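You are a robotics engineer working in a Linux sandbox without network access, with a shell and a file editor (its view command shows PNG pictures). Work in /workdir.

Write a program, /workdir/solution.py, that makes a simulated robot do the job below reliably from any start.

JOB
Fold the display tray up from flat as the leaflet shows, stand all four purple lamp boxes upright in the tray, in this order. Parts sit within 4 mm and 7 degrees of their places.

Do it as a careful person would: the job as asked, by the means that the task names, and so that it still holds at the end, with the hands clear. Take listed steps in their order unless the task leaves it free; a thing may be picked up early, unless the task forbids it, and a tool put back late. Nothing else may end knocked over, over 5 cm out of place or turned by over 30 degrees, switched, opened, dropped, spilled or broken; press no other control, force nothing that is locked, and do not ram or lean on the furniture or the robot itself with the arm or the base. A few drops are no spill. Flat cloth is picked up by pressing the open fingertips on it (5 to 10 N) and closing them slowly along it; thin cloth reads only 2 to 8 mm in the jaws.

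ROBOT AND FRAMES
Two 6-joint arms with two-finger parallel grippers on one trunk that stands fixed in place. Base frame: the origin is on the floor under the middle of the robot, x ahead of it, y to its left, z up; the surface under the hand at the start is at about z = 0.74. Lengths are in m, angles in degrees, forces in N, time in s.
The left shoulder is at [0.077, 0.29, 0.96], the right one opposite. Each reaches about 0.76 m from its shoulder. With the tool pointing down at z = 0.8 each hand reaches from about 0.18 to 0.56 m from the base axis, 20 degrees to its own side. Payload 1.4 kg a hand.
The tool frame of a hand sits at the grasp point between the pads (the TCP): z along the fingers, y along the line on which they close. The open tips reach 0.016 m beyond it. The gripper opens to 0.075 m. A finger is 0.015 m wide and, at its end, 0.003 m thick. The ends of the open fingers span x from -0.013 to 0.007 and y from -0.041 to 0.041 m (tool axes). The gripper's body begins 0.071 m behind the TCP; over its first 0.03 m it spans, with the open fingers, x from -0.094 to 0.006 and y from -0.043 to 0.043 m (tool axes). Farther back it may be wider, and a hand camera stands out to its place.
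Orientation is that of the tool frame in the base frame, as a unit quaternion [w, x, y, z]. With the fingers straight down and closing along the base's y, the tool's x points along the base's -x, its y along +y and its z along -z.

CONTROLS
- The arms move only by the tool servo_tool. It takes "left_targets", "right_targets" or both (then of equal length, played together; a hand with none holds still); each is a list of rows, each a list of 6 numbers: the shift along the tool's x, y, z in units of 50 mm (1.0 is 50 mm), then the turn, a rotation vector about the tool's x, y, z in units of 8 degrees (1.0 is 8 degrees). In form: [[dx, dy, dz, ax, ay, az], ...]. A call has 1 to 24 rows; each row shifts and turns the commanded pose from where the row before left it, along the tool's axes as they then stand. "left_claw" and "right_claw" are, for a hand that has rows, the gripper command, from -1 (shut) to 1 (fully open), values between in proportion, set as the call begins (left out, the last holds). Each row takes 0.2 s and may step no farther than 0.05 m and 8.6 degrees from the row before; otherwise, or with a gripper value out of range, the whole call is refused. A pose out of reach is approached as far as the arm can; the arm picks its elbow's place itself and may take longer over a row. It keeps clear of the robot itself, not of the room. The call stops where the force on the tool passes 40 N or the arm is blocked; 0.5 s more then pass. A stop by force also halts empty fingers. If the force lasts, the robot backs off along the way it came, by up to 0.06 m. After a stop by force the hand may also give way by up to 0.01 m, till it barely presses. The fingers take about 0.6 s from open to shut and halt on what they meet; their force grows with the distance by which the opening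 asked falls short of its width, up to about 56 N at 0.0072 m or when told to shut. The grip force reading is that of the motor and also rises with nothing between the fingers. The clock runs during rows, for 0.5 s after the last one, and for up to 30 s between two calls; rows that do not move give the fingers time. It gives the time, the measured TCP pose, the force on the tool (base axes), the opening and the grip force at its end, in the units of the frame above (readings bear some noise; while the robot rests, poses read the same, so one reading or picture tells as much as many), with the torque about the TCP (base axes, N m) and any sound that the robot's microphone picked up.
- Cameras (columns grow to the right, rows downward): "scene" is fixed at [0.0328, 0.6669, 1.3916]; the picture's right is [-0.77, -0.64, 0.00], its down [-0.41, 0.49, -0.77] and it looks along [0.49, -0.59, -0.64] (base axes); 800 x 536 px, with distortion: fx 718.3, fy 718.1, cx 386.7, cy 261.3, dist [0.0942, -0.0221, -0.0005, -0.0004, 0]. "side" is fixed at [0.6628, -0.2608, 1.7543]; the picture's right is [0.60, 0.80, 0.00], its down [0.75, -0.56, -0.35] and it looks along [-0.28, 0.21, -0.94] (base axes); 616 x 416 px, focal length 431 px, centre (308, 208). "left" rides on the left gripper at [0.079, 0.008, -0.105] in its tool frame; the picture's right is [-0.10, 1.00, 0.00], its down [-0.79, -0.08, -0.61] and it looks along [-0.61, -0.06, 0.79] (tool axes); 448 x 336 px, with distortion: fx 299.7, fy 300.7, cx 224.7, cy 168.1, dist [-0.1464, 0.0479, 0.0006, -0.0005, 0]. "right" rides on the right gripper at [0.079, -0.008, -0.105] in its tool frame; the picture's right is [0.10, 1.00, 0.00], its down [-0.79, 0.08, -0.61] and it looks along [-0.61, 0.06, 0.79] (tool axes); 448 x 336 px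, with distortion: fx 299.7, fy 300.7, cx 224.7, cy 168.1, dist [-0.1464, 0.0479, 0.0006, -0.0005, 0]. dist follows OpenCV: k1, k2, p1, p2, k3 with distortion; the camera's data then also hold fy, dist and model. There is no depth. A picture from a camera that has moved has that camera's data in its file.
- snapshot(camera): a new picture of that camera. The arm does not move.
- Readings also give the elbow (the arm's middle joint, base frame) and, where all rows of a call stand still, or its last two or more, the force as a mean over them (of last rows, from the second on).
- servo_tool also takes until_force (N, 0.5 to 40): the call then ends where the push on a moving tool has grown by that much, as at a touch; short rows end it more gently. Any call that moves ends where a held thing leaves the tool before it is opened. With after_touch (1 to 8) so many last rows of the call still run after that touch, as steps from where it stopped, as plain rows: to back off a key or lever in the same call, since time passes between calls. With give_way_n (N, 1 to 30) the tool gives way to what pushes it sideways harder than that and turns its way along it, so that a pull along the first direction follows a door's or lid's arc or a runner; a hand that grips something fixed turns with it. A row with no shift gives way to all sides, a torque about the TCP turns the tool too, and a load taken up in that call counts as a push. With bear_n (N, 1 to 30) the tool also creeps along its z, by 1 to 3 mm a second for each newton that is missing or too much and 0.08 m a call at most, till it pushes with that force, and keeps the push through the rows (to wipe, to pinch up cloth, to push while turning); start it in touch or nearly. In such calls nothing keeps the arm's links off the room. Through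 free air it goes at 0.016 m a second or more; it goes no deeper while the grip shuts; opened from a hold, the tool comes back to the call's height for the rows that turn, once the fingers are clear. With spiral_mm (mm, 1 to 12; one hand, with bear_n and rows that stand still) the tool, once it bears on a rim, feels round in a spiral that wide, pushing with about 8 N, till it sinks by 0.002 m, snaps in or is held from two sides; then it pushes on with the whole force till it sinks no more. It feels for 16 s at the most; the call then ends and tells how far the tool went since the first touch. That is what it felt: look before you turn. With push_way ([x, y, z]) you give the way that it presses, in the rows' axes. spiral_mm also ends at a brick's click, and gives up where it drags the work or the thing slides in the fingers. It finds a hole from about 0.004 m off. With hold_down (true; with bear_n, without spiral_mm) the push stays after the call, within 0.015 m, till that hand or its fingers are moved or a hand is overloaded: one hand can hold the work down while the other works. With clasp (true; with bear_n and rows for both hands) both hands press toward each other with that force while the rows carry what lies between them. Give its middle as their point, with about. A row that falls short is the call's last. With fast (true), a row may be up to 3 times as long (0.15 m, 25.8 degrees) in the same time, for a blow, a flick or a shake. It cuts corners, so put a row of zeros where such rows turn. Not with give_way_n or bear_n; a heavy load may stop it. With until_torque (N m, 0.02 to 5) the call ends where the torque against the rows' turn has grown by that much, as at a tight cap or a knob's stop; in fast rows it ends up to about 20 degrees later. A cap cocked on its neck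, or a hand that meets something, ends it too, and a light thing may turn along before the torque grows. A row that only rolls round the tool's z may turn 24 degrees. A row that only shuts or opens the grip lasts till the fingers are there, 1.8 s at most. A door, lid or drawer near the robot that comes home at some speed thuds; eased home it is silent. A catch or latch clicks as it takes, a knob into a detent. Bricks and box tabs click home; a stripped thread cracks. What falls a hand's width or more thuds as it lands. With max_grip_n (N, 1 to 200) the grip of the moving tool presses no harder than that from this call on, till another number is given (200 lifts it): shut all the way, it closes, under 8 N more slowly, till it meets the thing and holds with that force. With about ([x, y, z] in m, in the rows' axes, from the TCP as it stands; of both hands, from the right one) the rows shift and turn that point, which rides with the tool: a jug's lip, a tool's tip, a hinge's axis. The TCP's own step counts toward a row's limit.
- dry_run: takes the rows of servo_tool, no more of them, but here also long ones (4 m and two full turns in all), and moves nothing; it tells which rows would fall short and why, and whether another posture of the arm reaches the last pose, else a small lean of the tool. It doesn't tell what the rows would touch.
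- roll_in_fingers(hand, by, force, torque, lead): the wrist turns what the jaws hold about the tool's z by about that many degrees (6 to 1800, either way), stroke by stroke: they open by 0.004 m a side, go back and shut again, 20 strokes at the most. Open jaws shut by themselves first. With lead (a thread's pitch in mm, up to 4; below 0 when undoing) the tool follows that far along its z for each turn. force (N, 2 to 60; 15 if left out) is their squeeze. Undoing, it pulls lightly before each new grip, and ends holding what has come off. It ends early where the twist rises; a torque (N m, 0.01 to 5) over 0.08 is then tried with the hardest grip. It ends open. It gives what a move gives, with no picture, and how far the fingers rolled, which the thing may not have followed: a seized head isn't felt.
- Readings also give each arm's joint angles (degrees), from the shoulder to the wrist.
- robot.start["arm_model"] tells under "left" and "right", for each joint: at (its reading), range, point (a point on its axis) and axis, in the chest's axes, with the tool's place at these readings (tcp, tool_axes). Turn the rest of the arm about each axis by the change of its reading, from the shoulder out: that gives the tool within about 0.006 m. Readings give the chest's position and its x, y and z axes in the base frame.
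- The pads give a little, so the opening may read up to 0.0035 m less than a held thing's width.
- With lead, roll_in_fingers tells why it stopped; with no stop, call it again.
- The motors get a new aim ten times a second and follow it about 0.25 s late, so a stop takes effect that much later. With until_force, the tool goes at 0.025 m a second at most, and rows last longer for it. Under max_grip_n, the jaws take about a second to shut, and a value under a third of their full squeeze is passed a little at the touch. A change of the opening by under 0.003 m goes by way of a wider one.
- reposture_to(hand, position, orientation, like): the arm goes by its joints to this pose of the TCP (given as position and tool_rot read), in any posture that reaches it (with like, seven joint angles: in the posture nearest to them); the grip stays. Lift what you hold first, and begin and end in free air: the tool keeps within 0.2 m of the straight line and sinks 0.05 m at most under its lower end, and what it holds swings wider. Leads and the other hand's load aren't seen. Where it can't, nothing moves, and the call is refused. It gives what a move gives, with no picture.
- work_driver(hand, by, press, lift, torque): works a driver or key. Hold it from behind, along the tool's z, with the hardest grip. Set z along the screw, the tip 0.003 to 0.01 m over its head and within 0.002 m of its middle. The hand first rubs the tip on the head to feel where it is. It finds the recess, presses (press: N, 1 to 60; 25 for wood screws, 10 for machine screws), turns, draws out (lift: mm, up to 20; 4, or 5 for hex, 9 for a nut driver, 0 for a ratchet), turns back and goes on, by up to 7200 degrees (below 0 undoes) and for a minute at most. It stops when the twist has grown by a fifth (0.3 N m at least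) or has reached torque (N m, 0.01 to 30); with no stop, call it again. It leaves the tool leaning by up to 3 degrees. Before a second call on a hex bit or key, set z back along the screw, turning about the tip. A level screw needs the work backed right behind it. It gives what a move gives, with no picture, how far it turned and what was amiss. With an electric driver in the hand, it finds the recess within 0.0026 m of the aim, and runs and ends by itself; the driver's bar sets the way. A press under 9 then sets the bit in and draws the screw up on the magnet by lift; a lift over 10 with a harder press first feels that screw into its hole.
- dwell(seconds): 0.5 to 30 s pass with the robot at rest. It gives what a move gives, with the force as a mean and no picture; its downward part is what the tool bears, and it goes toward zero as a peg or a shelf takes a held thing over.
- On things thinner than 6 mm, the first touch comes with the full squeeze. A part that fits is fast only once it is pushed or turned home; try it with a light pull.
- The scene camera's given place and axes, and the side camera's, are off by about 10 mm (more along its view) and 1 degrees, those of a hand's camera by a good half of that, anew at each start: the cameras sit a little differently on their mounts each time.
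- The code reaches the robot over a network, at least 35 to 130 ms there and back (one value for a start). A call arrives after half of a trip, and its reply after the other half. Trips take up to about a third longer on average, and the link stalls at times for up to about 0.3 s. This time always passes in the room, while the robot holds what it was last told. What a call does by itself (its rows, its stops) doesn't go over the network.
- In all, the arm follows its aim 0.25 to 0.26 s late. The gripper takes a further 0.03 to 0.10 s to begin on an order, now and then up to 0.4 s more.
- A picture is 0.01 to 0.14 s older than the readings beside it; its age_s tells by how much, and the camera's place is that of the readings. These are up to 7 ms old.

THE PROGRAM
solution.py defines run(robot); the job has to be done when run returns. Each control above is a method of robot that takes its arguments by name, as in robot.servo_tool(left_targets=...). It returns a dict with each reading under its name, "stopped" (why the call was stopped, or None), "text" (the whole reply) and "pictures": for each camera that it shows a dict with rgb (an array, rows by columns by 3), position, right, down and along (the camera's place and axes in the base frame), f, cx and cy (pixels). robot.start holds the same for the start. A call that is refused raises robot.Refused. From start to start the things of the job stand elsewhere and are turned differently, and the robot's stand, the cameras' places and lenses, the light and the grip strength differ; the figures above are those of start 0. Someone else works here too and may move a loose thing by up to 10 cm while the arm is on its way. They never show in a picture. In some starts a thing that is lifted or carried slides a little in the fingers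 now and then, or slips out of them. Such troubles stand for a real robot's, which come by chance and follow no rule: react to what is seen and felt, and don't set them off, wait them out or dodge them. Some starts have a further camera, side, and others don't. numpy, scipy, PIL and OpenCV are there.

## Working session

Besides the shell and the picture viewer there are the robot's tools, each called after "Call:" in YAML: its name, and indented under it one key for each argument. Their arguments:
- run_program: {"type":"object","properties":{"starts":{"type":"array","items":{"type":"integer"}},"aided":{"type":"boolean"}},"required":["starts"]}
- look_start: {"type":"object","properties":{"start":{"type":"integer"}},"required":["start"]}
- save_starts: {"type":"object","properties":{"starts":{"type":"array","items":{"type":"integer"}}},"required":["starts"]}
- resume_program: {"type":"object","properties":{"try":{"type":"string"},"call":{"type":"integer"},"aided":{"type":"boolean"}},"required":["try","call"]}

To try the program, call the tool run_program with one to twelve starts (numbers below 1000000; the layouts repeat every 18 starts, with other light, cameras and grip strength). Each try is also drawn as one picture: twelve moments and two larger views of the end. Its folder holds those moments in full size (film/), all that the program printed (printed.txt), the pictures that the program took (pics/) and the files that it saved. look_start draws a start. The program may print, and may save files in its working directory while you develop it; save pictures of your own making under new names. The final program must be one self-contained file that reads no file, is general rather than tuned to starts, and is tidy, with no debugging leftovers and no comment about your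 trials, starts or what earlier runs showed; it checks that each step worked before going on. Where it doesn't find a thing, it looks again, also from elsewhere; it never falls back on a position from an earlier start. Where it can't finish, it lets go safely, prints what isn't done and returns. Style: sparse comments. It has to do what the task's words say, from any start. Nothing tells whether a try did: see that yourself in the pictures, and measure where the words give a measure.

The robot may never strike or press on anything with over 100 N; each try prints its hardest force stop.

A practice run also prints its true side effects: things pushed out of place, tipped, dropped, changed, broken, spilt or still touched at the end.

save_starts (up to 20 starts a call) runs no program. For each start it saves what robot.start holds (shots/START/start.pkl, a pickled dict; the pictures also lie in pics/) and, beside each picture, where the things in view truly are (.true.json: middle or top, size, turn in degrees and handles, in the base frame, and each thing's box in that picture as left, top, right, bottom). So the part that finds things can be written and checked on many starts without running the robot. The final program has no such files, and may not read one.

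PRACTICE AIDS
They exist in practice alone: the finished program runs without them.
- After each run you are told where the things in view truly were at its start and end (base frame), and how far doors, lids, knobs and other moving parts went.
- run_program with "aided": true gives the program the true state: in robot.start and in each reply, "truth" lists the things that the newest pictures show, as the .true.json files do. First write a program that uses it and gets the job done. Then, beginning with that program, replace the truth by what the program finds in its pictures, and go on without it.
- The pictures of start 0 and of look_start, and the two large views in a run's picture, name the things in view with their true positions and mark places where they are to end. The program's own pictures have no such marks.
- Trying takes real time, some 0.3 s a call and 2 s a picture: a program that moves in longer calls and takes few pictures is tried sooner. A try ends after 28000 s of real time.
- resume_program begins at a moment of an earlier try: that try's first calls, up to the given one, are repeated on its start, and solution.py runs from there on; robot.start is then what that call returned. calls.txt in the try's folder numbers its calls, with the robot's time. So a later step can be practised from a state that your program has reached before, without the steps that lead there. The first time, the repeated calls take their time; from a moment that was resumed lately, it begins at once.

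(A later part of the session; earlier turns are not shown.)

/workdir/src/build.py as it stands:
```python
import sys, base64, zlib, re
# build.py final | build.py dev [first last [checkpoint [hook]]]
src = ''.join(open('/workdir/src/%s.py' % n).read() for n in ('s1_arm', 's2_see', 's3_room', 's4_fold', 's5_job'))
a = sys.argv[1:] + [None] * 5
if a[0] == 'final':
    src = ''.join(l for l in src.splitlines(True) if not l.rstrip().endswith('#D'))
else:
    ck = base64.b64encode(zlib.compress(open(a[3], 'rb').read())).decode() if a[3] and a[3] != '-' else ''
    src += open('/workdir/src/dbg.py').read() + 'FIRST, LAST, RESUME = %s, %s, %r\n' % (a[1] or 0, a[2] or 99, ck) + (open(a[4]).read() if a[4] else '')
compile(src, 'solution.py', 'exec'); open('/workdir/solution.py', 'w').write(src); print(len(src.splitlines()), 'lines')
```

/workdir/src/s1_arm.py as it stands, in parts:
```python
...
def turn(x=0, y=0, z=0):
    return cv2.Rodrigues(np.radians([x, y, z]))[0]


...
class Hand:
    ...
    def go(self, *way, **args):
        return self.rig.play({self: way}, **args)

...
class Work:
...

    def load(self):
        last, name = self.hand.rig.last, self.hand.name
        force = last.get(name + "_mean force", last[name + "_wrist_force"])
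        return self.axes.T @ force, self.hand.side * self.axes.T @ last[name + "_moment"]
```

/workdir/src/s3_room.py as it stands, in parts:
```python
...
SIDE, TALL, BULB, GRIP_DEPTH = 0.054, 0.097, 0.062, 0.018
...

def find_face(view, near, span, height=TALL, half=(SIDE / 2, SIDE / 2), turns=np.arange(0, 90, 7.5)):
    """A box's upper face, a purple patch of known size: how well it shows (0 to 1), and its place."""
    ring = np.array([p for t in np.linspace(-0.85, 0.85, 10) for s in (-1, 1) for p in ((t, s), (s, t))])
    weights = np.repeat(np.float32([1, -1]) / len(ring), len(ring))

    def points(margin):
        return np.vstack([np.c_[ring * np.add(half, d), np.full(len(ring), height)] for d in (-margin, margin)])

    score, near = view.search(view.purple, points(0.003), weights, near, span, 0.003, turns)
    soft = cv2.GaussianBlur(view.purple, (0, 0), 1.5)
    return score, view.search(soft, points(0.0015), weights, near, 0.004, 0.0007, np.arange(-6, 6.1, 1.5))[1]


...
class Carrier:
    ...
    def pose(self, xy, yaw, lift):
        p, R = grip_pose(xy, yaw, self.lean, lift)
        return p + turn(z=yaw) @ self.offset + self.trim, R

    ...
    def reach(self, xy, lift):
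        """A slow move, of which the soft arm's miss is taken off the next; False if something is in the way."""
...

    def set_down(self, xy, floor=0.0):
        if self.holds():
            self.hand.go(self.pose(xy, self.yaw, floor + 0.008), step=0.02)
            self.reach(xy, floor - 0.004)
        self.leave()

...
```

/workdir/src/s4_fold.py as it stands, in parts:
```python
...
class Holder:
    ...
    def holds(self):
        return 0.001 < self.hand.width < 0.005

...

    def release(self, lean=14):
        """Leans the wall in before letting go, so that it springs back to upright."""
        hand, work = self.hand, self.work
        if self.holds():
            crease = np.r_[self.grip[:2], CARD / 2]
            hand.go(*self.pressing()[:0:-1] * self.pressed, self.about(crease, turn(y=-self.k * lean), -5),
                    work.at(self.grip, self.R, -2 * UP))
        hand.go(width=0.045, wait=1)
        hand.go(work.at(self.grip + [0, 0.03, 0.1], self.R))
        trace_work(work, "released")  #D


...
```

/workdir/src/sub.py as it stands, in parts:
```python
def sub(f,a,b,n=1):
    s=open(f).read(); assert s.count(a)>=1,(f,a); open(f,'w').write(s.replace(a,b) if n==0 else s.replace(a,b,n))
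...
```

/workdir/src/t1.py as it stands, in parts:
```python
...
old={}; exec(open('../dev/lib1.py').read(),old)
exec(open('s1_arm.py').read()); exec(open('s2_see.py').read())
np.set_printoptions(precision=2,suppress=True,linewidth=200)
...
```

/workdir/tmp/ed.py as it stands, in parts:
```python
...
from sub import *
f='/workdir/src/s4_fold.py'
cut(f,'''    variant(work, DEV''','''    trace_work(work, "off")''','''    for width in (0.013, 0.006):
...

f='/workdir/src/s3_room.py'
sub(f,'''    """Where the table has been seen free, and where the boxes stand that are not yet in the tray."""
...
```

```bash
cd /workdir/src && cat dbg.py sm.sh; python3 build.py dev
```

```text
# ================================================================ development only
import pickle, base64, zlib, sys
np.set_printoptions(precision=3, suppress=True, linewidth=220)
DEV = dict(calls=0, t=0, truth={}, boxes=[], shots=[], job=None)
def trace(*a): print('%d/%.0f' % (DEV['calls'], DEV['t']), *a, file=open('log.txt', 'a'))
def note_truth(r):
    boxes = [x for x in r.get('truth') or [] if x['name'].startswith('purple')]
    DEV['boxes'] = boxes
    for x in r.get('truth') or []:
        if x['name'].startswith('display'): DEV['truth'][x['name'][13:]] = x
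def short(name): return ''.join(w[0] for w in name.split())
def truth_line():
    T = DEV['truth']
    if '' not in T: return ''
    t = T['']
    return '| ' + ' '.join('%s=%.0f' % (short(k), x['now']) for k, x in sorted(T.items()) if k and abs(x['now']) > 1.5) + ' T%s' % [*t['centre'][:2], round((t['yaw'] + 180) % 180 - 90), t['tilt']]
PLAIN = ('stopped', 'text', 'position', 'tool_rot', 'wrist_force', 'mean force', '_moment', 'grip_width', 'gripper_force', 'joint angles', 'elbow', 'allow a turn', 'chest', 'truth', 'pictures', 'stops so far')
def trace_reply(rig):
    r = rig.last; DEV['calls'] += 1; DEV['t'] = r['t']; note_truth(r)
    for k in r:
        if k != 't' and not any(w in k for w in PLAIN): trace('  EXTRA', k, str(r[k])[:200])
    if r['stopped']: trace('  STOP', r['stopped'][:150])
def trace_reach(hand, point, R, spot):
    s = slack(hand.side, (point - R @ spot, R)); f = sys._getframe(2)
    names = []
    while f and len(names) < 3: names.append(f.f_code.co_name); f = f.f_back
    if s < -1.5 and 'look' not in names: trace('  REACH %.0f' % s, hand.name, names, solve(hand.side, (point - R @ spot, R))[0].round())
def label(name):
    side = {1: 'l', -1: 'r'}; k = {1: 'b', -1: 'f'}
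    return k[name[1]] + 'w' if name[0] == 'wall' else side[name[2]] + k[name[1]] + 'e' if name[0] == 'ear' else side[name[1]] + {'outer': 'ow', 'top': 'wt', 'inner': 'iw'}[name[0]]
def trace_fit(tray, view, state, surprise, hits, share, moved):
    est = ' '.join('%s=%.0f' % (label(n), a) for n, a in zip(tray.shape.names[1:], state[21:]) if abs(a) > 1.5)
    trace('fit', view.hand.name[0], 'sur %.0f hits %d sh %.2f%s' % (surprise, hits, share, ' MOVED' * (moved > .01)), est, '[%.3f %.3f %.1f]' % tuple(state[18:21]), truth_line())
def trace_work(work, tag, *more):
    h = work.hand
    trace(tag, h.name[0], (work.point() * 1000).round(1), 'F', (-work.load()[0]).round().astype(int), 'w %.1f' % (h.width * 1000), *more, truth_line())
def trace_drag(rig, goals, *more):
    trace('drag', [((h.pose[0] + h.pose[1] @ TIP - g) * 1000).round() for h, g in goals.items()], *more, truth_line())
def trace_dry(text):
    DEV['calls'] += 1; trace('dry', text[:300].replace('\n', ' '))
def trace_box(job, tag, place, *more):
    near = sorted(DEV['boxes'], key=lambda b: length(np.array(b['centre'][:2]) - place[:2]))[:1]
    trace(tag, place, *more, *['err %s yaw %.0f z %.3f tilt %s' % (((place[:2] - b['centre'][:2]) * 1000).round(1), (place[2] - b['yaw'] + 45) % 90 - 45, b['centre'][2], b['tilt']) for b in near])
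def job_state(job):
    return dict(tray=(job.tray.state, job.tray.doubt), mounts=[h.mount for h in job.rig.hands], bench={k: v for k, v in job.bench.__dict__.items() if k != 'tray'}, truth=DEV['truth'], calls=DEV['calls'],
                rest={k: v for k, v in job.__dict__.items() if k not in ('rig', 'tray', 'bench') and not callable(v)})
def trace_step(job, task):
    trace('=====', task, truth_line(), *[h.errors.round(1) for h in job.rig.hands])
    pickle.dump(job_state(job), open('ck_%s.pkl' % '_'.join(task.split()[:3]), 'wb')); pickle.dump(DEV['shots'], open('shots.pkl', 'wb'))
def traced_view(self):
    r = self.rig.robot.snapshot(camera=self.name); DEV['calls'] += 1; note_truth(r); job = DEV['job']; pic = r['pictures'][self.name]
    DEV['shots'].append(dict(call=DEV['calls'], hand=self.name, reading=self.reading, width=self.width, pic={k: v for k, v in pic.items() if k != 'rgb'}, state=job.tray.state.copy(), doubt=job.tray.doubt.copy(),
                             mount=self.mount, truth=dict(DEV['truth']), boxes=DEV['boxes'], by=[sys._getframe(i).f_code.co_name for i in (1, 2)]))
    return View(pic, self)
Hand.view = traced_view
def trace_start(job, steps):
    DEV['job'] = job; note_truth(job.rig.last)
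    if RESUME:
        s = pickle.loads(zlib.decompress(base64.b64decode(RESUME)))
        job.tray.state, job.tray.doubt = s['tray']; job.bench.__dict__.update(s['bench']); job.__dict__.update(s['rest']); DEV['truth'] = {**s['truth'], **DEV['truth']}; DEV['calls'] = s['calls']
        for h, m in zip(job.rig.hands, s['mounts']): h.mount, h.errors = m, job.tray.state[job.tray.slots[h]]
    return HOOK(job, steps[FIRST:LAST])
def HOOK(job, steps): return steps
#!/bin/bash
# sm.sh RUNNUMBER : one-glance summary
for d in $(ls -d /workdir/runs/$1_* | sort -V); do
 echo "## $(basename $d): $(grep '=====' $d/log.txt | awk '{split($1,a,"/"); printf "%s ", a[2]}') light $(grep -c ' light ' $d/log.txt) rock $(grep -c ' sq ' $d/log.txt) surveys $(grep 'box score' $d/log.txt | cut -d' ' -f1 | uniq | wc -l) takes $(grep -c ' took ' $d/log.txt) | $(tail -n 2 $d/printed.txt | cut -c1-150)"
 grep -E "STOP|REACH|REFUSED|thud" $d/log.txt | grep -v "held thing left" | cut -c1-140
done
1593 lines
```

```bash
cd /workdir/src && cat sub.py && cp -r /workdir/src /workdir/src_bak_2200 && python3 - <<'E'
from sub import sub
sub('s1_arm.py','''
    def load(self):
        last, name = self.hand.rig.last, self.hand.name
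        force = last.get(name + "_mean force", last[name + "_wrist_force"])
        return self.axes.T @ force, self.hand.side * self.axes.T @ last[name + "_moment"]
''','')
sub('dbg.py','def trace_work(work, tag, *more):','''def load(self):
    last, name = self.hand.rig.last, self.hand.name
    return self.axes.T @ last.get(name + "_mean force", last[name + "_wrist_force"])
def trace_work(work, tag, *more):''')
sub('dbg.py','(-work.load()[0])','(-load(work))')
sub('s3_room.py','height=TALL, half=(SIDE / 2, SIDE / 2), turns','height=TALL, turns')
sub('s3_room.py','ring * np.add(half, d)','ring * (SIDE / 2 + d)')
sub('s3_room.py','''    def set_down(self, xy, floor=0.0):
        if self.holds():
            self.hand.go(self.pose(xy, self.yaw, floor + 0.008), step=0.02)
            self.reach(xy, floor - 0.004)''','''    def set_down(self, xy):
        if self.holds():
            self.hand.go(self.pose(xy, self.yaw, 0.008), step=0.02)
            self.reach(xy, -0.004)''')
sub('s4_fold.py','def release(self, lean=14):','def release(self):')
sub('s4_fold.py','turn(y=-self.k * lean), -5)','turn(y=-self.k * 14), -5)')
E
python3 build.py final && python3 - <<'E'
import ast,collections,re
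src=open('/workdir/solution.py').read()
t=ast.parse(src)
names=collections.Counter(re.findall(r'[A-Za-z_][A-Za-z_0-9]*',src))
for n in ast.walk(t):
    if isinstance(n,(ast.FunctionDef,ast.ClassDef)) and names[n.name]<2: print('def',n.name)
    if isinstance(n,ast.Name) and isinstance(n.ctx,ast.Store) and names[n.id]<2: print('var',n.id)
    if isinstance(n,ast.Attribute) and isinstance(n.ctx,ast.Store) and names[n.attr]<2: print('attr',n.attr)
    if isinstance(n,ast.FunctionDef):
        body=[x.id for b in n.body for x in ast.walk(b) if isinstance(x,ast.Name) and isinstance(x.ctx,ast.Load)]
        for a in n.args.args:
            if a.arg not in body and a.arg!='self': print('arg',n.name,a.arg)
        st={x.id for b in n.body for x in ast.walk(b) if isinstance(x,ast.Name) and isinstance(x.ctx,ast.Store)}
        for s in st:
            if s not in body and s!='_': print('local',n.name,s)
print([i+1 for i,l in enumerate(src.splitlines()) if len(l)>120], 'trace' in src)
E
python3 -m pyflakes /workdir/solution.py; python3 build.py dev
```

```text
def sub(f,a,b,n=1):
    s=open(f).read(); assert s.count(a)>=1,(f,a); open(f,'w').write(s.replace(a,b) if n==0 else s.replace(a,b,n))
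def cut(f,a,b,new):
    s=open(f).read(); i=s.index(a); j=s.index(b,i) if b else len(s); open(f,'w').write(s[:i]+new+s[j:])
1474 lines
local stow place
[460, 491, 534, 536, 540, 559, 917, 1015, 1195] False
1591 lines
python3.13: No module named pyflakes
```

View /workdir/start0/pics/000_scene.png

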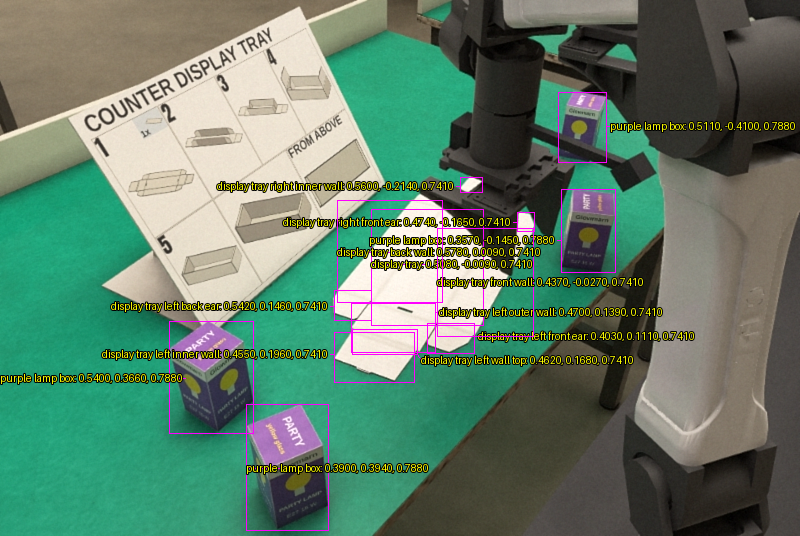

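Call:
run_program:
  starts: [39,40,41,42,43,44,45,46,47,48,49,50]
  aided: true

```text
start 39: the program ran to its end; ended at 888 s after 497 calls; force stops 1, the hardest at 40 N; side effects: none; picture: runs/061_start39/film.png
truly, at the start (base frame, m): display tray middle [0.527, 0.013, 0.741], turned -91.0 degrees; purple lamp box middle [0.359, -0.014, 0.788], turned 91.0 degrees; purple lamp box middle [0.393, 0.18, 0.788], turned -11.0 degrees; purple lamp box middle [0.411, -0.383, 0.788], turned -106.0 degrees; purple lamp box middle [0.388, -0.235, 0.788], turned -24.0 degrees; display tray right front ear middle [0.452, -0.127, 0.741], turned to 0.0 degrees (shut 90.0, open 0.0); display tray right inner wall middle [0.522, -0.198, 0.741], turned to -0.0 degrees (shut 90.0, open 0.0); display tray right wall top middle [0.523, -0.169, 0.741], turned to -0.0 degrees (shut 90.0, open 0.0); display tray right outer wall middle [0.523, -0.139, 0.741], turned to 0.0 degrees (shut 90.0, open 0.0); display tray left inner wall middle [0.532, 0.225, 0.741], turned to -0.0 degrees (shut 90.0, open 0.0); display tray left wall top middle [0.531, 0.196, 0.741], turned to -0.0 degrees (shut 90.0, open 0.0); display tray right back ear middle [0.595, -0.13, 0.741], turned to 0.0 degrees (shut 90.0, open 0.0); display tray left front ear middle [0.459, 0.157, 0.741], turned to 0.0 degrees (shut 90.0, open 0.0); display tray front wall middle [0.454, 0.015, 0.741], turned to -0.0 degrees (shut 90.0, open 0.0); display tray left outer wall middle [0.53, 0.166, 0.741], turned to 0.0 degrees (shut 90.0, open 0.0); display tray left back ear middle [0.602, 0.154, 0.741], turned to 0.0 degrees (shut 90.0, open 0.0)
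truly, at the end (base frame, m): display tray middle [0.399, -0.005, 0.741], turned -93.0 degrees; purple lamp box middle [0.402, 0.03, 0.791], turned 87.0 degrees; purple lamp box middle [0.401, 0.085, 0.791], turned -93.0 degrees; purple lamp box middle [0.398, -0.035, 0.791], turned -92.0 degrees; purple lamp box middle [0.398, -0.094, 0.791], turned 87.0 degrees; display tray right wall top middle [0.394, -0.127, 0.795], turned to 90.0 degrees (shut 90.0, open 0.0); display tray left wall top middle [0.405, 0.118, 0.795], turned to 90.4 degrees (shut 90.0, open 0.0); display tray right front ear middle [0.368, -0.126, 0.766], turned to 90.0 degrees (shut 90.0, open 0.0); display tray right outer wall middle [0.394, -0.131, 0.768], turned to 89.5 degrees (shut 90.0, open 0.0); display tray left front ear middle [0.379, 0.119, 0.766], turned to 89.9 degrees (shut 90.0, open 0.0); display tray right inner wall middle [0.394, -0.124, 0.769], turned to 89.2 degrees (shut 90.0, open 0.0); display tray left outer wall middle [0.405, 0.121, 0.768], turned to 89.5 degrees (shut 90.0, open 0.0); display tray left inner wall middle [0.405, 0.114, 0.769], turned to 88.8 degrees (shut 90.0, open 0.0); display tray right back ear middle [0.42, -0.128, 0.766], turned to 90.0 degrees (shut 90.0, open 0.0); display tray left back ear middle [0.431, 0.116, 0.766], turned to 89.9 degrees (shut 90.0, open 0.0); display tray front wall middle [0.354, -0.003, 0.768], turned to 91.4 degrees (shut 90.0, open 0.0)
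truly, parts that move: display tray right front ear turns from 90 (shut) to 0 (open) degrees: 0 at the start, -11.7 to 169 on the way, 90 at the end; display tray right inner wall turns from 90 (shut) to 0 (open) degrees: -0 at the start, -0 to 111.9 on the way, 89.2 at the end; display tray right wall top turns from 90 (shut) to 0 (open) degrees: -0 at the start, -0.1 to 96.1 on the way, 90 at the end; display tray right outer wall turns from 90 (shut) to 0 (open) degrees: 0 at the start, 0 to 90.9 on the way, 89.5 at the end; display tray left inner wall turns from 90 (shut) to 0 (open) degrees: -0 at the start, -0.1 to 111.6 on the way, 88.8 at the end; display tray left wall top turns from 90 (shut) to 0 (open) degrees: -0 at the start, -0 to 96.8 on the way, 90.4 at the end; display tray right back ear turns from 90 (shut) to 0 (open) degrees: 0 at the start, -1.5 to 164.2 on the way, 90 at the end; display tray left front ear turns from 90 (shut) to 0 (open) degrees: 0 at the start, -11.7 to 166.7 on the way, 89.9 at the end

start 40: the program ran to its end; ended at 748 s after 420 calls; force stops 0; side effects: none; picture: runs/061_start40/film.png
truly, at the start (base frame, m): display tray middle [0.45, -0.003, 0.741], turned -73.0 degrees; purple lamp box middle [0.436, 0.366, 0.788], turned -159.0 degrees; purple lamp box middle [0.635, 0.286, 0.788], turned -118.0 degrees; purple lamp box middle [0.603, -0.319, 0.788], turned 151.0 degrees; purple lamp box middle [0.347, -0.261, 0.788], turned -51.0 degrees; display tray front wall middle [0.38, -0.024, 0.741], turned to -0.0 degrees (shut 90.0, open 0.0); display tray right front ear middle [0.424, -0.16, 0.741], turned to 0.0 degrees (shut 90.0, open 0.0); display tray right outer wall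 middle [0.495, -0.149, 0.741], turned to 0.0 degrees (shut 90.0, open 0.0); display tray right wall top middle [0.504, -0.177, 0.741], turned to -0.0 degrees (shut 90.0, open 0.0); display tray left front ear middle [0.34, 0.112, 0.741], turned to 0.0 degrees (shut 90.0, open 0.0); display tray right inner wall middle [0.512, -0.205, 0.741], turned to -0.0 degrees (shut 90.0, open 0.0); display tray back wall middle [0.52, 0.019, 0.741], turned to -0.0 degrees (shut 90.0, open 0.0); display tray right back ear middle [0.561, -0.118, 0.741], turned to 0.0 degrees (shut 90.0, open 0.0); display tray left outer wall middle [0.406, 0.143, 0.741], turned to 0.0 degrees (shut 90.0, open 0.0); display tray left wall top middle [0.397, 0.172, 0.741], turned to -0.0 degrees (shut 90.0, open 0.0); display tray left back ear middle [0.477, 0.154, 0.741], turned to 0.0 degrees (shut 90.0, open 0.0)
truly, at the end (base frame, m): display tray middle [0.398, -0.005, 0.741], turned -91.0 degrees; purple lamp box middle [0.397, 0.029, 0.791], turned 90.0 degrees; purple lamp box middle [0.4, 0.084, 0.791], turned 179.0 degrees; purple lamp box middle [0.398, -0.094, 0.791], turned -91.0 degrees; purple lamp box middle [0.399, -0.035, 0.791], turned 0.0 degrees; display tray right wall top middle [0.397, -0.128, 0.795], turned to 90.4 degrees (shut 90.0, open 0.0); display tray right front ear middle [0.371, -0.127, 0.766], turned to 90.0 degrees (shut 90.0, open 0.0); display tray left wall top middle [0.4, 0.117, 0.795], turned to 90.3 degrees (shut 90.0, open 0.0); display tray right outer wall middle [0.397, -0.131, 0.768], turned to 89.5 degrees (shut 90.0, open 0.0); display tray right inner wall middle [0.397, -0.124, 0.769], turned to 88.8 degrees (shut 90.0, open 0.0); display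 tray left front ear middle [0.374, 0.117, 0.766], turned to 90.0 degrees (shut 90.0, open 0.0); display tray left outer wall middle [0.4, 0.121, 0.768], turned to 89.5 degrees (shut 90.0, open 0.0); display tray right back ear middle [0.423, -0.128, 0.766], turned to 90.0 degrees (shut 90.0, open 0.0); display tray left inner wall middle [0.4, 0.114, 0.769], turned to 89.0 degrees (shut 90.0, open 0.0); display tray left back ear middle [0.426, 0.117, 0.766], turned to 90.0 degrees (shut 90.0, open 0.0); display tray front wall middle [0.353, -0.005, 0.768], turned to 91.4 degrees (shut 90.0, open 0.0)
truly, parts that move: display tray front wall turns from 90 (shut) to 0 (open) degrees: -0 at the start, -0 to 143.3 on the way, 91.4 at the end; display tray right front ear turns from 90 (shut) to 0 (open) degrees: 0 at the start, -14.2 to 167 on the way, 90 at the end; display tray right outer wall turns from 90 (shut) to 0 (open) degrees: 0 at the start, 0 to 90.9 on the way, 89.5 at the end; display tray right wall top turns from 90 (shut) to 0 (open) degrees: -0 at the start, -0 to 98.2 on the way, 90.4 at the end; display tray left front ear turns from 90 (shut) to 0 (open) degrees: 0 at the start, -14.2 to 161.4 on the way, 90 at the end; display tray right inner wall turns from 90 (shut) to 0 (open) degrees: -0 at the start, -0.1 to 112.3 on the way, 88.8 at the end; display tray back wall turns from 90 (shut) to 0 (open) degrees: -0 at the start, -0 to 135.1 on the way, 91.4 at the end; display tray right back ear turns from 90 (shut) to 0 (open) degrees: 0 at the start, -1 to 165.4 on the way, 90 at the end

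start 41: the program ran to its end; ended at 831 s after 491 calls; force stops 0; side effects: none; picture: runs/061_start41/film.png
truly, at the start (base frame, m): display tray middle [0.367, -0.108, 0.741], turned 131.0 degrees; purple lamp box middle [0.497, 0.083, 0.788], turned 124.0 degrees; purple lamp box middle [0.269, 0.167, 0.788], turned 19.0 degrees; purple lamp box middle [0.284, -0.345, 0.788], turned -9.0 degrees; purple lamp box middle [0.475, -0.39, 0.788], turned -63.0 degrees; display tray right wall top middle [0.249, 0.031, 0.741], turned to -0.0 degrees (shut 90.0, open 0.0); display tray right outer wall middle [0.268, 0.008, 0.741], turned to 0.0 degrees (shut 90.0, open 0.0); display tray right inner wall middle [0.23, 0.053, 0.741], turned to -0.0 degrees (shut 90.0, open 0.0); display tray right front ear middle [0.329, 0.047, 0.741], turned to 0.0 degrees (shut 90.0, open 0.0); display tray right back ear middle [0.22, -0.046, 0.741], turned to 0.0 degrees (shut 90.0, open 0.0); display tray back wall middle [0.312, -0.155, 0.741], turned to -0.0 degrees (shut 90.0, open 0.0); display tray left back ear middle [0.406, -0.262, 0.741], turned to 0.0 degrees (shut 90.0, open 0.0); display tray front wall middle [0.423, -0.06, 0.741], turned to -0.0 degrees (shut 90.0, open 0.0); display tray left outer wall middle [0.466, -0.224, 0.741], turned to 0.0 degrees (shut 90.0, open 0.0); display tray left wall top middle [0.486, -0.246, 0.741], turned to -0.0 degrees (shut 90.0, open 0.0); display tray left inner wall middle [0.505, -0.268, 0.741], turned to -0.0 degrees (shut 90.0, open 0.0)
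truly, at the end (base frame, m): display tray middle [0.366, 0.002, 0.741], turned 94.0 degrees; purple lamp box middle [0.359, 0.091, 0.791], turned 94.0 degrees; purple lamp box middle [0.362, 0.034, 0.791], turned 3.0 degrees; purple lamp box middle [0.367, -0.029, 0.791], turned 3.0 degrees; purple lamp box middle [0.372, -0.087, 0.791], turned 4.0 degrees; display tray left wall top middle [0.374, -0.121, 0.795], turned to 90.2 degrees (shut 90.0, open 0.0); display tray right wall top middle [0.358, 0.124, 0.794], turned to 91.0 degrees (shut 90.0, open 0.0); display tray left back ear middle [0.348, -0.122, 0.766], turned to 90.0 degrees (shut 90.0, open 0.0); display tray left outer wall middle [0.374, -0.124, 0.768], turned to 89.5 degrees (shut 90.0, open 0.0); display tray left inner wall middle [0.374, -0.117, 0.769], turned to 89.1 degrees (shut 90.0, open 0.0); display tray right back ear middle [0.332, 0.122, 0.766], turned to 90.0 degrees (shut 90.0, open 0.0); display tray right outer wall middle [0.357, 0.127, 0.768], turned to 89.5 degrees (shut 90.0, open 0.0); display tray right inner wall middle [0.358, 0.12, 0.769], turned to 88.2 degrees (shut 90.0, open 0.0); display tray left front ear middle [0.4, -0.119, 0.766], turned to 90.0 degrees (shut 90.0, open 0.0); display tray back wall middle [0.32, -0.002, 0.768], turned to 91.4 degrees (shut 90.0, open 0.0); display tray front wall middle [0.411, 0.005, 0.768], turned to 91.4 degrees (shut 90.0, open 0.0)
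truly, parts that move: display tray right wall top turns from 90 (shut) to 0 (open) degrees: -0 at the start, -0.2 to 97.6 on the way, 91 at the end; display tray right outer wall turns from 90 (shut) to 0 (open) degrees: 0 at the start, 0 to 90.8 on the way, 89.5 at the end; display tray right inner wall turns from 90 (shut) to 0 (open) degrees: -0 at the start, -0 to 112.3 on the way, 88.2 at the end; display tray right front ear turns from 90 (shut) to 0 (open) degrees: 0 at the start, -1.4 to 167.9 on the way, 90 at the end; display tray right back ear turns from 90 (shut) to 0 (open) degrees: 0 at the start, -15 to 158 on the way, 90 at the end; display tray back wall turns from 90 (shut) to 0 (open) degrees: -0 at the start, -0 to 143.6 on the way, 91.4 at the end; display tray left back ear turns from 90 (shut) to 0 (open) degrees: 0 at the start, -15 to 164.9 on the way, 90 at the end; display tray front wall turns from 90 (shut) to 0 (open) degrees: -0 at the start, -0 to 134.8 on the way, 91.4 at the end

start 42: the program ran to its end; ended at 1311 s after 944 calls; force stops 0; side effects: none; picture: runs/061_start42/film.png
truly, at the start (base frame, m): display tray middle [0.389, -0.17, 0.741], turned -103.0 degrees; purple lamp box middle [0.365, 0.148, 0.788], turned 26.0 degrees; purple lamp box middle [0.208, 0.155, 0.788], turned 74.0 degrees; purple lamp box middle [0.249, -0.392, 0.788], turned 34.0 degrees; purple lamp box middle [0.433, -0.443, 0.788], turned -51.0 degrees; display tray left front ear middle [0.351, -0.015, 0.741], turned to 0.0 degrees (shut 90.0, open 0.0); display tray right front ear middle [0.288, -0.293, 0.741], turned to 0.0 degrees (shut 90.0, open 0.0); display tray right outer wall middle [0.355,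 -0.318, 0.741], turned to 0.0 degrees (shut 90.0, open 0.0); display tray right wall top middle [0.349, -0.347, 0.741], turned to -0.0 degrees (shut 90.0, open 0.0); display tray left outer wall middle [0.423, -0.021, 0.741], turned to 0.0 degrees (shut 90.0, open 0.0); display tray left wall top middle [0.429, 0.008, 0.741], turned to -0.0 degrees (shut 90.0, open 0.0); display tray right inner wall middle [0.342, -0.376, 0.741], turned to -0.0 degrees (shut 90.0, open 0.0); display tray left inner wall middle [0.436, 0.037, 0.741], turned to -0.0 degrees (shut 90.0, open 0.0); display tray front wall middle [0.318, -0.153, 0.741], turned to -0.0 degrees (shut 90.0, open 0.0); display tray right back ear middle [0.427, -0.324, 0.741], turned to 0.0 degrees (shut 90.0, open 0.0); display tray left back ear middle [0.49, -0.046, 0.741], turned to 0.0 degrees (shut 90.0, open 0.0)
truly, at the end (base frame, m): display tray middle [0.341, 0.007, 0.741], turned -85.0 degrees; purple lamp box middle [0.329, 0.095, 0.791], turned -84.0 degrees; purple lamp box middle [0.337, 0.031, 0.791], turned 95.0 degrees; purple lamp box middle [0.34, -0.026, 0.791], turned 96.0 degrees; purple lamp box middle [0.345, -0.082, 0.791], turned 6.0 degrees; display tray right wall top middle [0.352, -0.115, 0.794], turned to 91.2 degrees (shut 90.0, open 0.0); display tray left wall top middle [0.33, 0.129, 0.794], turned to 91.8 degrees (shut 90.0, open 0.0); display tray right front ear middle [0.326, -0.117, 0.766], turned to 90.0 degrees (shut 90.0, open 0.0); display tray right outer wall middle [0.352, -0.119, 0.768], turned to 89.5 degrees (shut 90.0, open 0.0); display tray right inner wall middle [0.352, -0.112, 0.769], turned to 88.0 degrees (shut 90.0, open 0.0); display tray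 left outer wall middle [0.329, 0.132, 0.768], turned to 89.5 degrees (shut 90.0, open 0.0); display tray left front ear middle [0.304, 0.126, 0.766], turned to 89.8 degrees (shut 90.0, open 0.0); display tray right back ear middle [0.378, -0.113, 0.766], turned to 90.0 degrees (shut 90.0, open 0.0); display tray left inner wall middle [0.33, 0.125, 0.769], turned to 87.4 degrees (shut 90.0, open 0.0); display tray left back ear middle [0.356, 0.131, 0.766], turned to 89.4 degrees (shut 90.0, open 0.0); display tray front wall middle [0.295, 0.003, 0.768], turned to 91.4 degrees (shut 90.0, open 0.0)
truly, parts that move: display tray left front ear turns from 90 (shut) to 0 (open) degrees: 0 at the start, -13.9 to 162.5 on the way, 89.8 at the end; display tray right front ear turns from 90 (shut) to 0 (open) degrees: 0 at the start, -13.9 to 164.1 on the way, 90 at the end; display tray right outer wall turns from 90 (shut) to 0 (open) degrees: 0 at the start, -0.1 to 90.8 on the way, 89.5 at the end; display tray right wall top turns from 90 (shut) to 0 (open) degrees: -0 at the start, -0 to 97.6 on the way, 91.2 at the end; display tray left outer wall turns from 90 (shut) to 0 (open) degrees: 0 at the start, 0 to 90.6 on the way, 89.5 at the end; display tray left wall top turns from 90 (shut) to 0 (open) degrees: -0 at the start, -0.1 to 97.8 on the way, 91.8 at the end; display tray right inner wall turns from 90 (shut) to 0 (open) degrees: -0 at the start, -0 to 111.9 on the way, 88 at the end; display tray left inner wall turns from 90 (shut) to 0 (open) degrees: -0 at the start, -0.1 to 112.7 on the way, 87.4 at the end

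start 43: the program ran to its end; ended at 833 s after 458 calls; force stops 1, the hardest at 40 N; side effects: none; picture: runs/061_start43/film.png
truly, at the start (base frame, m): display tray middle [0.512, -0.013, 0.741], turned -90.0 degrees; purple lamp box middle [0.375, 0.126, 0.788], turned -124.0 degrees; purple lamp box middle [0.58, 0.284, 0.788], turned 42.0 degrees; purple lamp box middle [0.618, -0.292, 0.788], turned 79.0 degrees; purple lamp box middle [0.596, -0.474, 0.788], turned -127.0 degrees; display tray left front ear middle [0.44, 0.13, 0.741], turned to 0.0 degrees (shut 90.0, open 0.0); display tray right front ear middle [0.44, -0.155, 0.741], turned to 0.0 degrees (shut 90.0, open 0.0); display tray front wall middle [0.439, -0.013, 0.741], turned to -0.0 degrees (shut 90.0, open 0.0); display tray right inner wall middle [0.511, -0.224, 0.741], turned to -0.0 degrees (shut 90.0, open 0.0); display tray right wall top middle [0.511, -0.195, 0.741], turned to -0.0 degrees (shut 90.0, open 0.0); display tray right outer wall middle [0.511, -0.165, 0.741], turned to 0.0 degrees (shut 90.0, open 0.0); display tray left outer wall middle [0.512, 0.14, 0.741], turned to 0.0 degrees (shut 90.0, open 0.0); display tray left wall top middle [0.512, 0.169, 0.741], turned to -0.0 degrees (shut 90.0, open 0.0); display tray left inner wall middle [0.512, 0.198, 0.741], turned to -0.0 degrees (shut 90.0, open 0.0); display tray right back ear middle [0.583, -0.155, 0.741], turned to 0.0 degrees (shut 90.0, open 0.0); display tray left back ear middle [0.583, 0.129, 0.741], turned to 0.0 degrees (shut 90.0, open 0.0)
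truly, at the end (base frame, m): display tray middle [0.421, -0.015, 0.741], turned -87.0 degrees; purple lamp box middle [0.418, 0.013, 0.791], turned -177.0 degrees; purple lamp box middle [0.416, 0.071, 0.791], turned -87.0 degrees; purple lamp box middle [0.425, -0.104, 0.791], turned -177.0 degrees; purple lamp box middle [0.421, -0.049, 0.791], turned 4.0 degrees; display tray right wall top middle [0.428, -0.137, 0.794], turned to 90.5 degrees (shut 90.0, open 0.0); display tray left wall top middle [0.414, 0.108, 0.794], turned to 90.6 degrees (shut 90.0, open 0.0); display tray right front ear middle [0.402, -0.139, 0.766], turned to 89.5 degrees (shut 90.0, open 0.0); display tray left front ear middle [0.388, 0.106, 0.766], turned to 89.7 degrees (shut 90.0, open 0.0); display tray right outer wall middle [0.428, -0.141, 0.768], turned to 89.5 degrees (shut 90.0, open 0.0); display tray left outer wall middle [0.414, 0.111, 0.768], turned to 89.5 degrees (shut 90.0, open 0.0); display tray right inner wall middle [0.428, -0.134, 0.769], turned to 88.7 degrees (shut 90.0, open 0.0); display tray left inner wall middle [0.414, 0.104, 0.769], turned to 88.6 degrees (shut 90.0, open 0.0); display tray left back ear middle [0.44, 0.109, 0.766], turned to 89.7 degrees (shut 90.0, open 0.0); display tray right back ear middle [0.454, -0.136, 0.766], turned to 89.5 degrees (shut 90.0, open 0.0); display tray front wall middle [0.375, -0.018, 0.768], turned to 91.4 degrees (shut 90.0, open 0.0)
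truly, parts that move: display tray left front ear turns from 90 (shut) to 0 (open) degrees: 0 at the start, -14.5 to 161.6 on the way, 89.7 at the end; display tray right front ear turns from 90 (shut) to 0 (open) degrees: 0 at the start, -14.5 to 168.3 on the way, 89.5 at the end; display tray front wall turns from 90 (shut) to 0 (open) degrees: -0 at the start, -0 to 143.4 on the way, 91.4 at the end; display tray right inner wall turns from 90 (shut) to 0 (open) degrees: -0 at the start, -0 to 112.1 on the way, 88.7 at the end; display tray right wall top turns from 90 (shut) to 0 (open) degrees: -0 at the start, -0.1 to 97.7 on the way, 90.5 at the end; display tray right outer wall turns from 90 (shut) to 0 (open) degrees: 0 at the start, 0 to 90.8 on the way, 89.5 at the end; display tray left outer wall turns from 90 (shut) to 0 (open) degrees: 0 at the start, 0 to 90.8 on the way, 89.5 at the end; display tray left wall top turns from 90 (shut) to 0 (open) degrees: -0 at the start, -0 to 98.1 on the way, 90.6 at the end

start 44: the program ran to its end; ended at 918 s after 512 calls; force stops 1, the hardest at 40 N; side effects: none; picture: runs/061_start44/film.png
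truly, at the start (base frame, m): display tray middle [0.517, 0.008, 0.741], turned -126.0 degrees; purple lamp box middle [0.613, 0.399, 0.788], turned 17.0 degrees; purple lamp box middle [0.413, 0.233, 0.788], turned 7.0 degrees; purple lamp box middle [0.452, -0.329, 0.788], turned 126.0 degrees; purple lamp box middle [0.577, -0.255, 0.788], turned -71.0 degrees; display tray right inner wall middle [0.393, -0.163, 0.741], turned to -0.0 degrees (shut 90.0, open 0.0); display tray right wall top middle [0.41, -0.14, 0.741], turned to -0.0 degrees (shut 90.0, open 0.0); display tray right back ear middle [0.492, -0.149, 0.741], turned to 0.0 degrees (shut 90.0, open 0.0)
truly, at the end (base frame, m): display tray middle [0.384, 0.012, 0.741], turned -81.0 degrees; purple lamp box middle [0.369, 0.1, 0.791], turned 9.0 degrees; purple lamp box middle [0.377, 0.04, 0.791], turned 7.0 degrees; purple lamp box middle [0.386, -0.023, 0.791], turned -171.0 degrees; purple lamp box middle [0.399, -0.077, 0.791], turned 9.0 degrees; display tray right wall top middle [0.403, -0.11, 0.795], turned to 90.4 degrees (shut 90.0, open 0.0); display tray left wall top middle [0.365, 0.133, 0.794], turned to 91.0 degrees (shut 90.0, open 0.0); display tray right front ear middle [0.378, -0.113, 0.766], turned to 89.5 degrees (shut 90.0, open 0.0); display tray right outer wall middle [0.404, -0.113, 0.768], turned to 89.5 degrees (shut 90.0, open 0.0); display tray left front ear middle [0.34, 0.129, 0.766], turned to 90.0 degrees (shut 90.0, open 0.0); display tray left outer wall middle [0.365, 0.136, 0.768], turned to 89.5 degrees (shut 90.0, open 0.0); display tray right inner wall middle [0.403, -0.106, 0.769], turned to 88.8 degrees (shut 90.0, open 0.0); display tray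 left inner wall middle [0.366, 0.129, 0.769], turned to 88.3 degrees (shut 90.0, open 0.0); display tray left back ear middle [0.391, 0.137, 0.766], turned to 90.0 degrees (shut 90.0, open 0.0); display tray right back ear middle [0.429, -0.105, 0.766], turned to 89.4 degrees (shut 90.0, open 0.0); display tray front wall middle [0.339, 0.005, 0.768], turned to 91.4 degrees (shut 90.0, open 0.0)
truly, parts that move: display tray right inner wall turns from 90 (shut) to 0 (open) degrees: -0 at the start, -0.1 to 112.7 on the way, 88.8 at the end; display tray right wall top turns from 90 (shut) to 0 (open) degrees: -0 at the start, -0 to 97.9 on the way, 90.4 at the end; display tray right back ear turns from 90 (shut) to 0 (open) degrees: 0 at the start, 0 to 156.7 on the way, 89.4 at the end; display tray right front ear turns from 90 (shut) to 0 (open) degrees: 0 at the start, -13.6 to 165.1 on the way, 89.5 at the end; display tray right outer wall turns from 90 (shut) to 0 (open) degrees: 0 at the start, 0 to 90.7 on the way, 89.5 at the end; display tray front wall turns from 90 (shut) to 0 (open) degrees: -0 at the start, -0 to 143 on the way, 91.4 at the end; display tray left front ear turns from 90 (shut) to 0 (open) degrees: 0 at the start, -13.6 to 165.8 on the way, 90 at the end; display tray left outer wall turns from 90 (shut) to 0 (open) degrees: 0 at the start, 0 to 90.8 on the way, 89.5 at the end

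start 45: the program ran to its end; ended at 953 s after 553 calls; force stops 0; side effects: none; picture: runs/061_start45/film.png
truly, at the start (base frame, m): display tray middle [0.382, -0.144, 0.741], turned 111.0 degrees; purple lamp box middle [0.216, 0.127, 0.788], turned -43.0 degrees; purple lamp box middle [0.29, 0.246, 0.788], turned 160.0 degrees; purple lamp box middle [0.235, -0.186, 0.788], turned -140.0 degrees; purple lamp box middle [0.638, -0.346, 0.788], turned -47.0 degrees; display tray back wall middle [0.313, -0.171, 0.741], turned to -0.0 degrees (shut 90.0, open 0.0); display tray left back ear middle [0.366, -0.303, 0.741], turned to 0.0 degrees (shut 90.0, open 0.0); display tray right inner wall middle [0.306, 0.053, 0.741], turned to -0.0 degrees (shut 90.0, open 0.0); display tray left outer wall middle [0.436, -0.287, 0.741], turned to 0.0 degrees (shut 90.0, open 0.0); display tray right wall top middle [0.316, 0.026, 0.741], turned to -0.0 degrees (shut 90.0, open 0.0); display tray right outer wall middle [0.327, -0.002, 0.741], turned to 0.0 degrees (shut 90.0, open 0.0); display tray left wall top middle [0.447, -0.315, 0.741], turned to -0.0 degrees (shut 90.0, open 0.0); display tray right back ear middle [0.264, -0.037, 0.741], turned to 0.0 degrees (shut 90.0, open 0.0); display tray left inner wall middle [0.457, -0.342, 0.741], turned to -0.0 degrees (shut 90.0, open 0.0); display tray right front ear middle [0.398, 0.014, 0.741], turned to 0.0 degrees (shut 90.0, open 0.0); display tray front wall middle [0.45, -0.118, 0.741], turned to -0.0 degrees (shut 90.0, open 0.0)
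truly, at the end (base frame, m): display tray middle [0.374, -0.016, 0.741], turned 92.0 degrees; purple lamp box middle [0.37, -0.051, 0.791], turned 2.0 degrees; purple lamp box middle [0.37, 0.071, 0.791], turned 91.0 degrees; purple lamp box middle [0.37, 0.005, 0.791], turned -88.0 degrees; purple lamp box middle [0.373, -0.105, 0.791], turned 2.0 degrees; display tray left wall top middle [0.377, -0.138, 0.794], turned to 91.7 degrees (shut 90.0, open 0.0); display tray left back ear middle [0.352, -0.139, 0.766], turned to 89.4 degrees (shut 90.0, open 0.0); display tray right wall top middle [0.37, 0.107, 0.795], turned to 90.2 degrees (shut 90.0, open 0.0); display tray left outer wall middle [0.378, -0.141, 0.768], turned to 89.5 degrees (shut 90.0, open 0.0); display tray left inner wall middle [0.377, -0.134, 0.769], turned to 87.5 degrees (shut 90.0, open 0.0); display tray right back ear middle [0.344, 0.106, 0.766], turned to 90.0 degrees (shut 90.0, open 0.0); display tray right outer wall middle [0.37, 0.11, 0.768], turned to 89.5 degrees (shut 90.0, open 0.0); display tray left front ear middle [0.403, -0.137, 0.766], turned to 89.4 degrees (shut 90.0, open 0.0); display tray right inner wall middle [0.37, 0.103, 0.769], turned to 89.0 degrees (shut 90.0, open 0.0); display tray back wall middle [0.328, -0.017, 0.768], turned to 91.4 degrees (shut 90.0, open 0.0); display tray front wall middle [0.42, -0.014, 0.768], turned to 91.4 degrees (shut 90.0, open 0.0)
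truly, parts that move: display tray back wall turns from 90 (shut) to 0 (open) degrees: -0 at the start, -0 to 143.2 on the way, 91.4 at the end; display tray left back ear turns from 90 (shut) to 0 (open) degrees: 0 at the start, -14.1 to 152.7 on the way, 89.4 at the end; display tray right inner wall turns from 90 (shut) to 0 (open) degrees: -0 at the start, -0.1 to 111.8 on the way, 89 at the end; display tray left outer wall turns from 90 (shut) to 0 (open) degrees: 0 at the start, 0 to 90.7 on the way, 89.5 at the end; display tray right wall top turns from 90 (shut) to 0 (open) degrees: -0 at the start, -0 to 97.1 on the way, 90.2 at the end; display tray right outer wall turns from 90 (shut) to 0 (open) degrees: 0 at the start, 0 to 90.8 on the way, 89.5 at the end; display tray left wall top turns from 90 (shut) to 0 (open) degrees: -0 at the start, -0 to 98.1 on the way, 91.7 at the end; display tray right back ear turns from 90 (shut) to 0 (open) degrees: 0 at the start, -14.1 to 168.6 on the way, 90 at the end

start 46: the program ran to its end; ended at 950 s after 548 calls; force stops 2, the hardest at 40 N; side effects: none; picture: runs/061_start46/film.png
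truly, at the start (base frame, m): display tray middle [0.446, -0.045, 0.741], turned -79.0 degrees; purple lamp box middle [0.259, 0.069, 0.788], turned 120.0 degrees; purple lamp box middle [0.492, 0.241, 0.788], turned 106.0 degrees; purple lamp box middle [0.327, -0.347, 0.788], turned 111.0 degrees; purple lamp box middle [0.366, -0.457, 0.788], turned 82.0 degrees; display tray right front ear middle [0.404, -0.199, 0.741], turned to 0.0 degrees (shut 90.0, open 0.0); display tray left front ear middle [0.348, 0.08, 0.741], turned to 0.0 degrees (shut 90.0, open 0.0); display tray right wall top middle [0.482, -0.224, 0.741], turned to -0.0 degrees (shut 90.0, open 0.0); display tray right outer wall middle [0.476, -0.195, 0.741], turned to 0.0 degrees (shut 90.0, open 0.0); display tray right inner wall middle [0.488, -0.253, 0.741], turned to -0.0 degrees (shut 90.0, open 0.0); display tray front wall middle [0.374, -0.06, 0.741], turned to -0.0 degrees (shut 90.0, open 0.0); display tray left outer wall middle [0.416, 0.104, 0.741], turned to 0.0 degrees (shut 90.0, open 0.0); display tray left wall top middle [0.41, 0.133, 0.741], turned to -0.0 degrees (shut 90.0, open 0.0); display tray left inner wall middle [0.404, 0.162, 0.741], turned to -0.0 degrees (shut 90.0, open 0.0); display tray right back ear middle [0.544, -0.171, 0.741], turned to 0.0 degrees (shut 90.0, open 0.0); display tray left back ear middle [0.488, 0.108, 0.741], turned to 0.0 degrees (shut 90.0, open 0.0)
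truly, at the end (base frame, m): display tray middle [0.364, 0.001, 0.741], turned -87.0 degrees; purple lamp box middle [0.361, 0.036, 0.791], turned 94.0 degrees; purple lamp box middle [0.358, 0.09, 0.791], turned 4.0 degrees; purple lamp box middle [0.365, -0.03, 0.791], turned 93.0 degrees; purple lamp box middle [0.367, -0.088, 0.791], turned 94.0 degrees; display tray right wall top middle [0.371, -0.122, 0.795], turned to 89.7 degrees (shut 90.0, open 0.0); display tray left wall top middle [0.356, 0.123, 0.795], turned to 90.4 degrees (shut 90.0, open 0.0); display tray right front ear middle [0.345, -0.123, 0.766], turned to 90.0 degrees (shut 90.0, open 0.0); display tray right outer wall middle [0.371, -0.125, 0.768], turned to 89.5 degrees (shut 90.0, open 0.0); display tray left outer wall middle [0.356, 0.127, 0.768], turned to 89.5 degrees (shut 90.0, open 0.0); display tray left front ear middle [0.33, 0.121, 0.766], turned to 90.0 degrees (shut 90.0, open 0.0); display tray right inner wall middle [0.371, -0.118, 0.769], turned to 89.5 degrees (shut 90.0, open 0.0); display tray left inner wall middle [0.356, 0.119, 0.769], turned to 88.8 degrees (shut 90.0, open 0.0); display tray right back ear middle [0.397, -0.12, 0.766], turned to 90.0 degrees (shut 90.0, open 0.0); display tray left back ear middle [0.382, 0.124, 0.766], turned to 90.0 degrees (shut 90.0, open 0.0); display tray front wall middle [0.318, -0.002, 0.768], turned to 91.4 degrees (shut 90.0, open 0.0)
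truly, parts that move: display tray right front ear turns from 90 (shut) to 0 (open) degrees: 0 at the start, -14.5 to 158.3 on the way, 90 at the end; display tray left front ear turns from 90 (shut) to 0 (open) degrees: 0 at the start, -14.5 to 168.3 on the way, 90 at the end; display tray right wall top turns from 90 (shut) to 0 (open) degrees: -0 at the start, -0 to 98 on the way, 89.7 at the end; display tray right outer wall turns from 90 (shut) to 0 (open) degrees: 0 at the start, 0 to 90.7 on the way, 89.5 at the end; display tray right inner wall turns from 90 (shut) to 0 (open) degrees: -0 at the start, -0 to 112.3 on the way, 89.5 at the end; display tray front wall turns from 90 (shut) to 0 (open) degrees: -0 at the start, -0 to 143.4 on the way, 91.4 at the end; display tray left outer wall turns from 90 (shut) to 0 (open) degrees: 0 at the start, 0 to 90.8 on the way, 89.5 at the end; display tray left wall top turns from 90 (shut) to 0 (open) degrees: -0 at the start, -0.1 to 97.4 on the way, 90.4 at the end

start 47: the program ran to its end; ended at 874 s after 475 calls; force stops 1, the hardest at 40 N; side effects: none; picture: runs/061_start47/film.png
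truly, at the start (base frame, m): display tray middle [0.45, 0.052, 0.741], turned -109.0 degrees; purple lamp box middle [0.465, 0.368, 0.788], turned -140.0 degrees; purple lamp box middle [0.633, 0.226, 0.788], turned -148.0 degrees; purple lamp box middle [0.264, -0.213, 0.788], turned -7.0 degrees; purple lamp box middle [0.319, -0.366, 0.788], turned 17.0 degrees; display tray right front ear middle [0.336, -0.059, 0.741], turned to 0.0 degrees (shut 90.0, open 0.0); display tray right wall top middle [0.39, -0.12, 0.741], turned to -0.0 degrees (shut 90.0, open 0.0); display tray right outer wall middle [0.4, -0.092, 0.741], turned to 0.0 degrees (shut 90.0, open 0.0); display tray left front ear middle [0.429, 0.21, 0.741], turned to 0.0 degrees (shut 90.0, open 0.0); display tray right inner wall middle [0.381, -0.147, 0.741], turned to -0.0 degrees (shut 90.0, open 0.0); display tray front wall middle [0.381, 0.076, 0.741], turned to -0.0 degrees (shut 90.0, open 0.0); display tray right back ear middle [0.471, -0.106, 0.741], turned to 0.0 degrees (shut 90.0, open 0.0); display tray left outer wall middle [0.5, 0.196, 0.741], turned to 0.0 degrees (shut 90.0, open 0.0); display tray left wall top middle [0.51, 0.224, 0.741], turned to -0.0 degrees (shut 90.0, open 0.0); display tray left inner wall middle [0.519, 0.252, 0.741], turned to -0.0 degrees (shut 90.0, open 0.0); display tray left back ear middle [0.564, 0.163, 0.741], turned to 0.0 degrees (shut 90.0, open 0.0)
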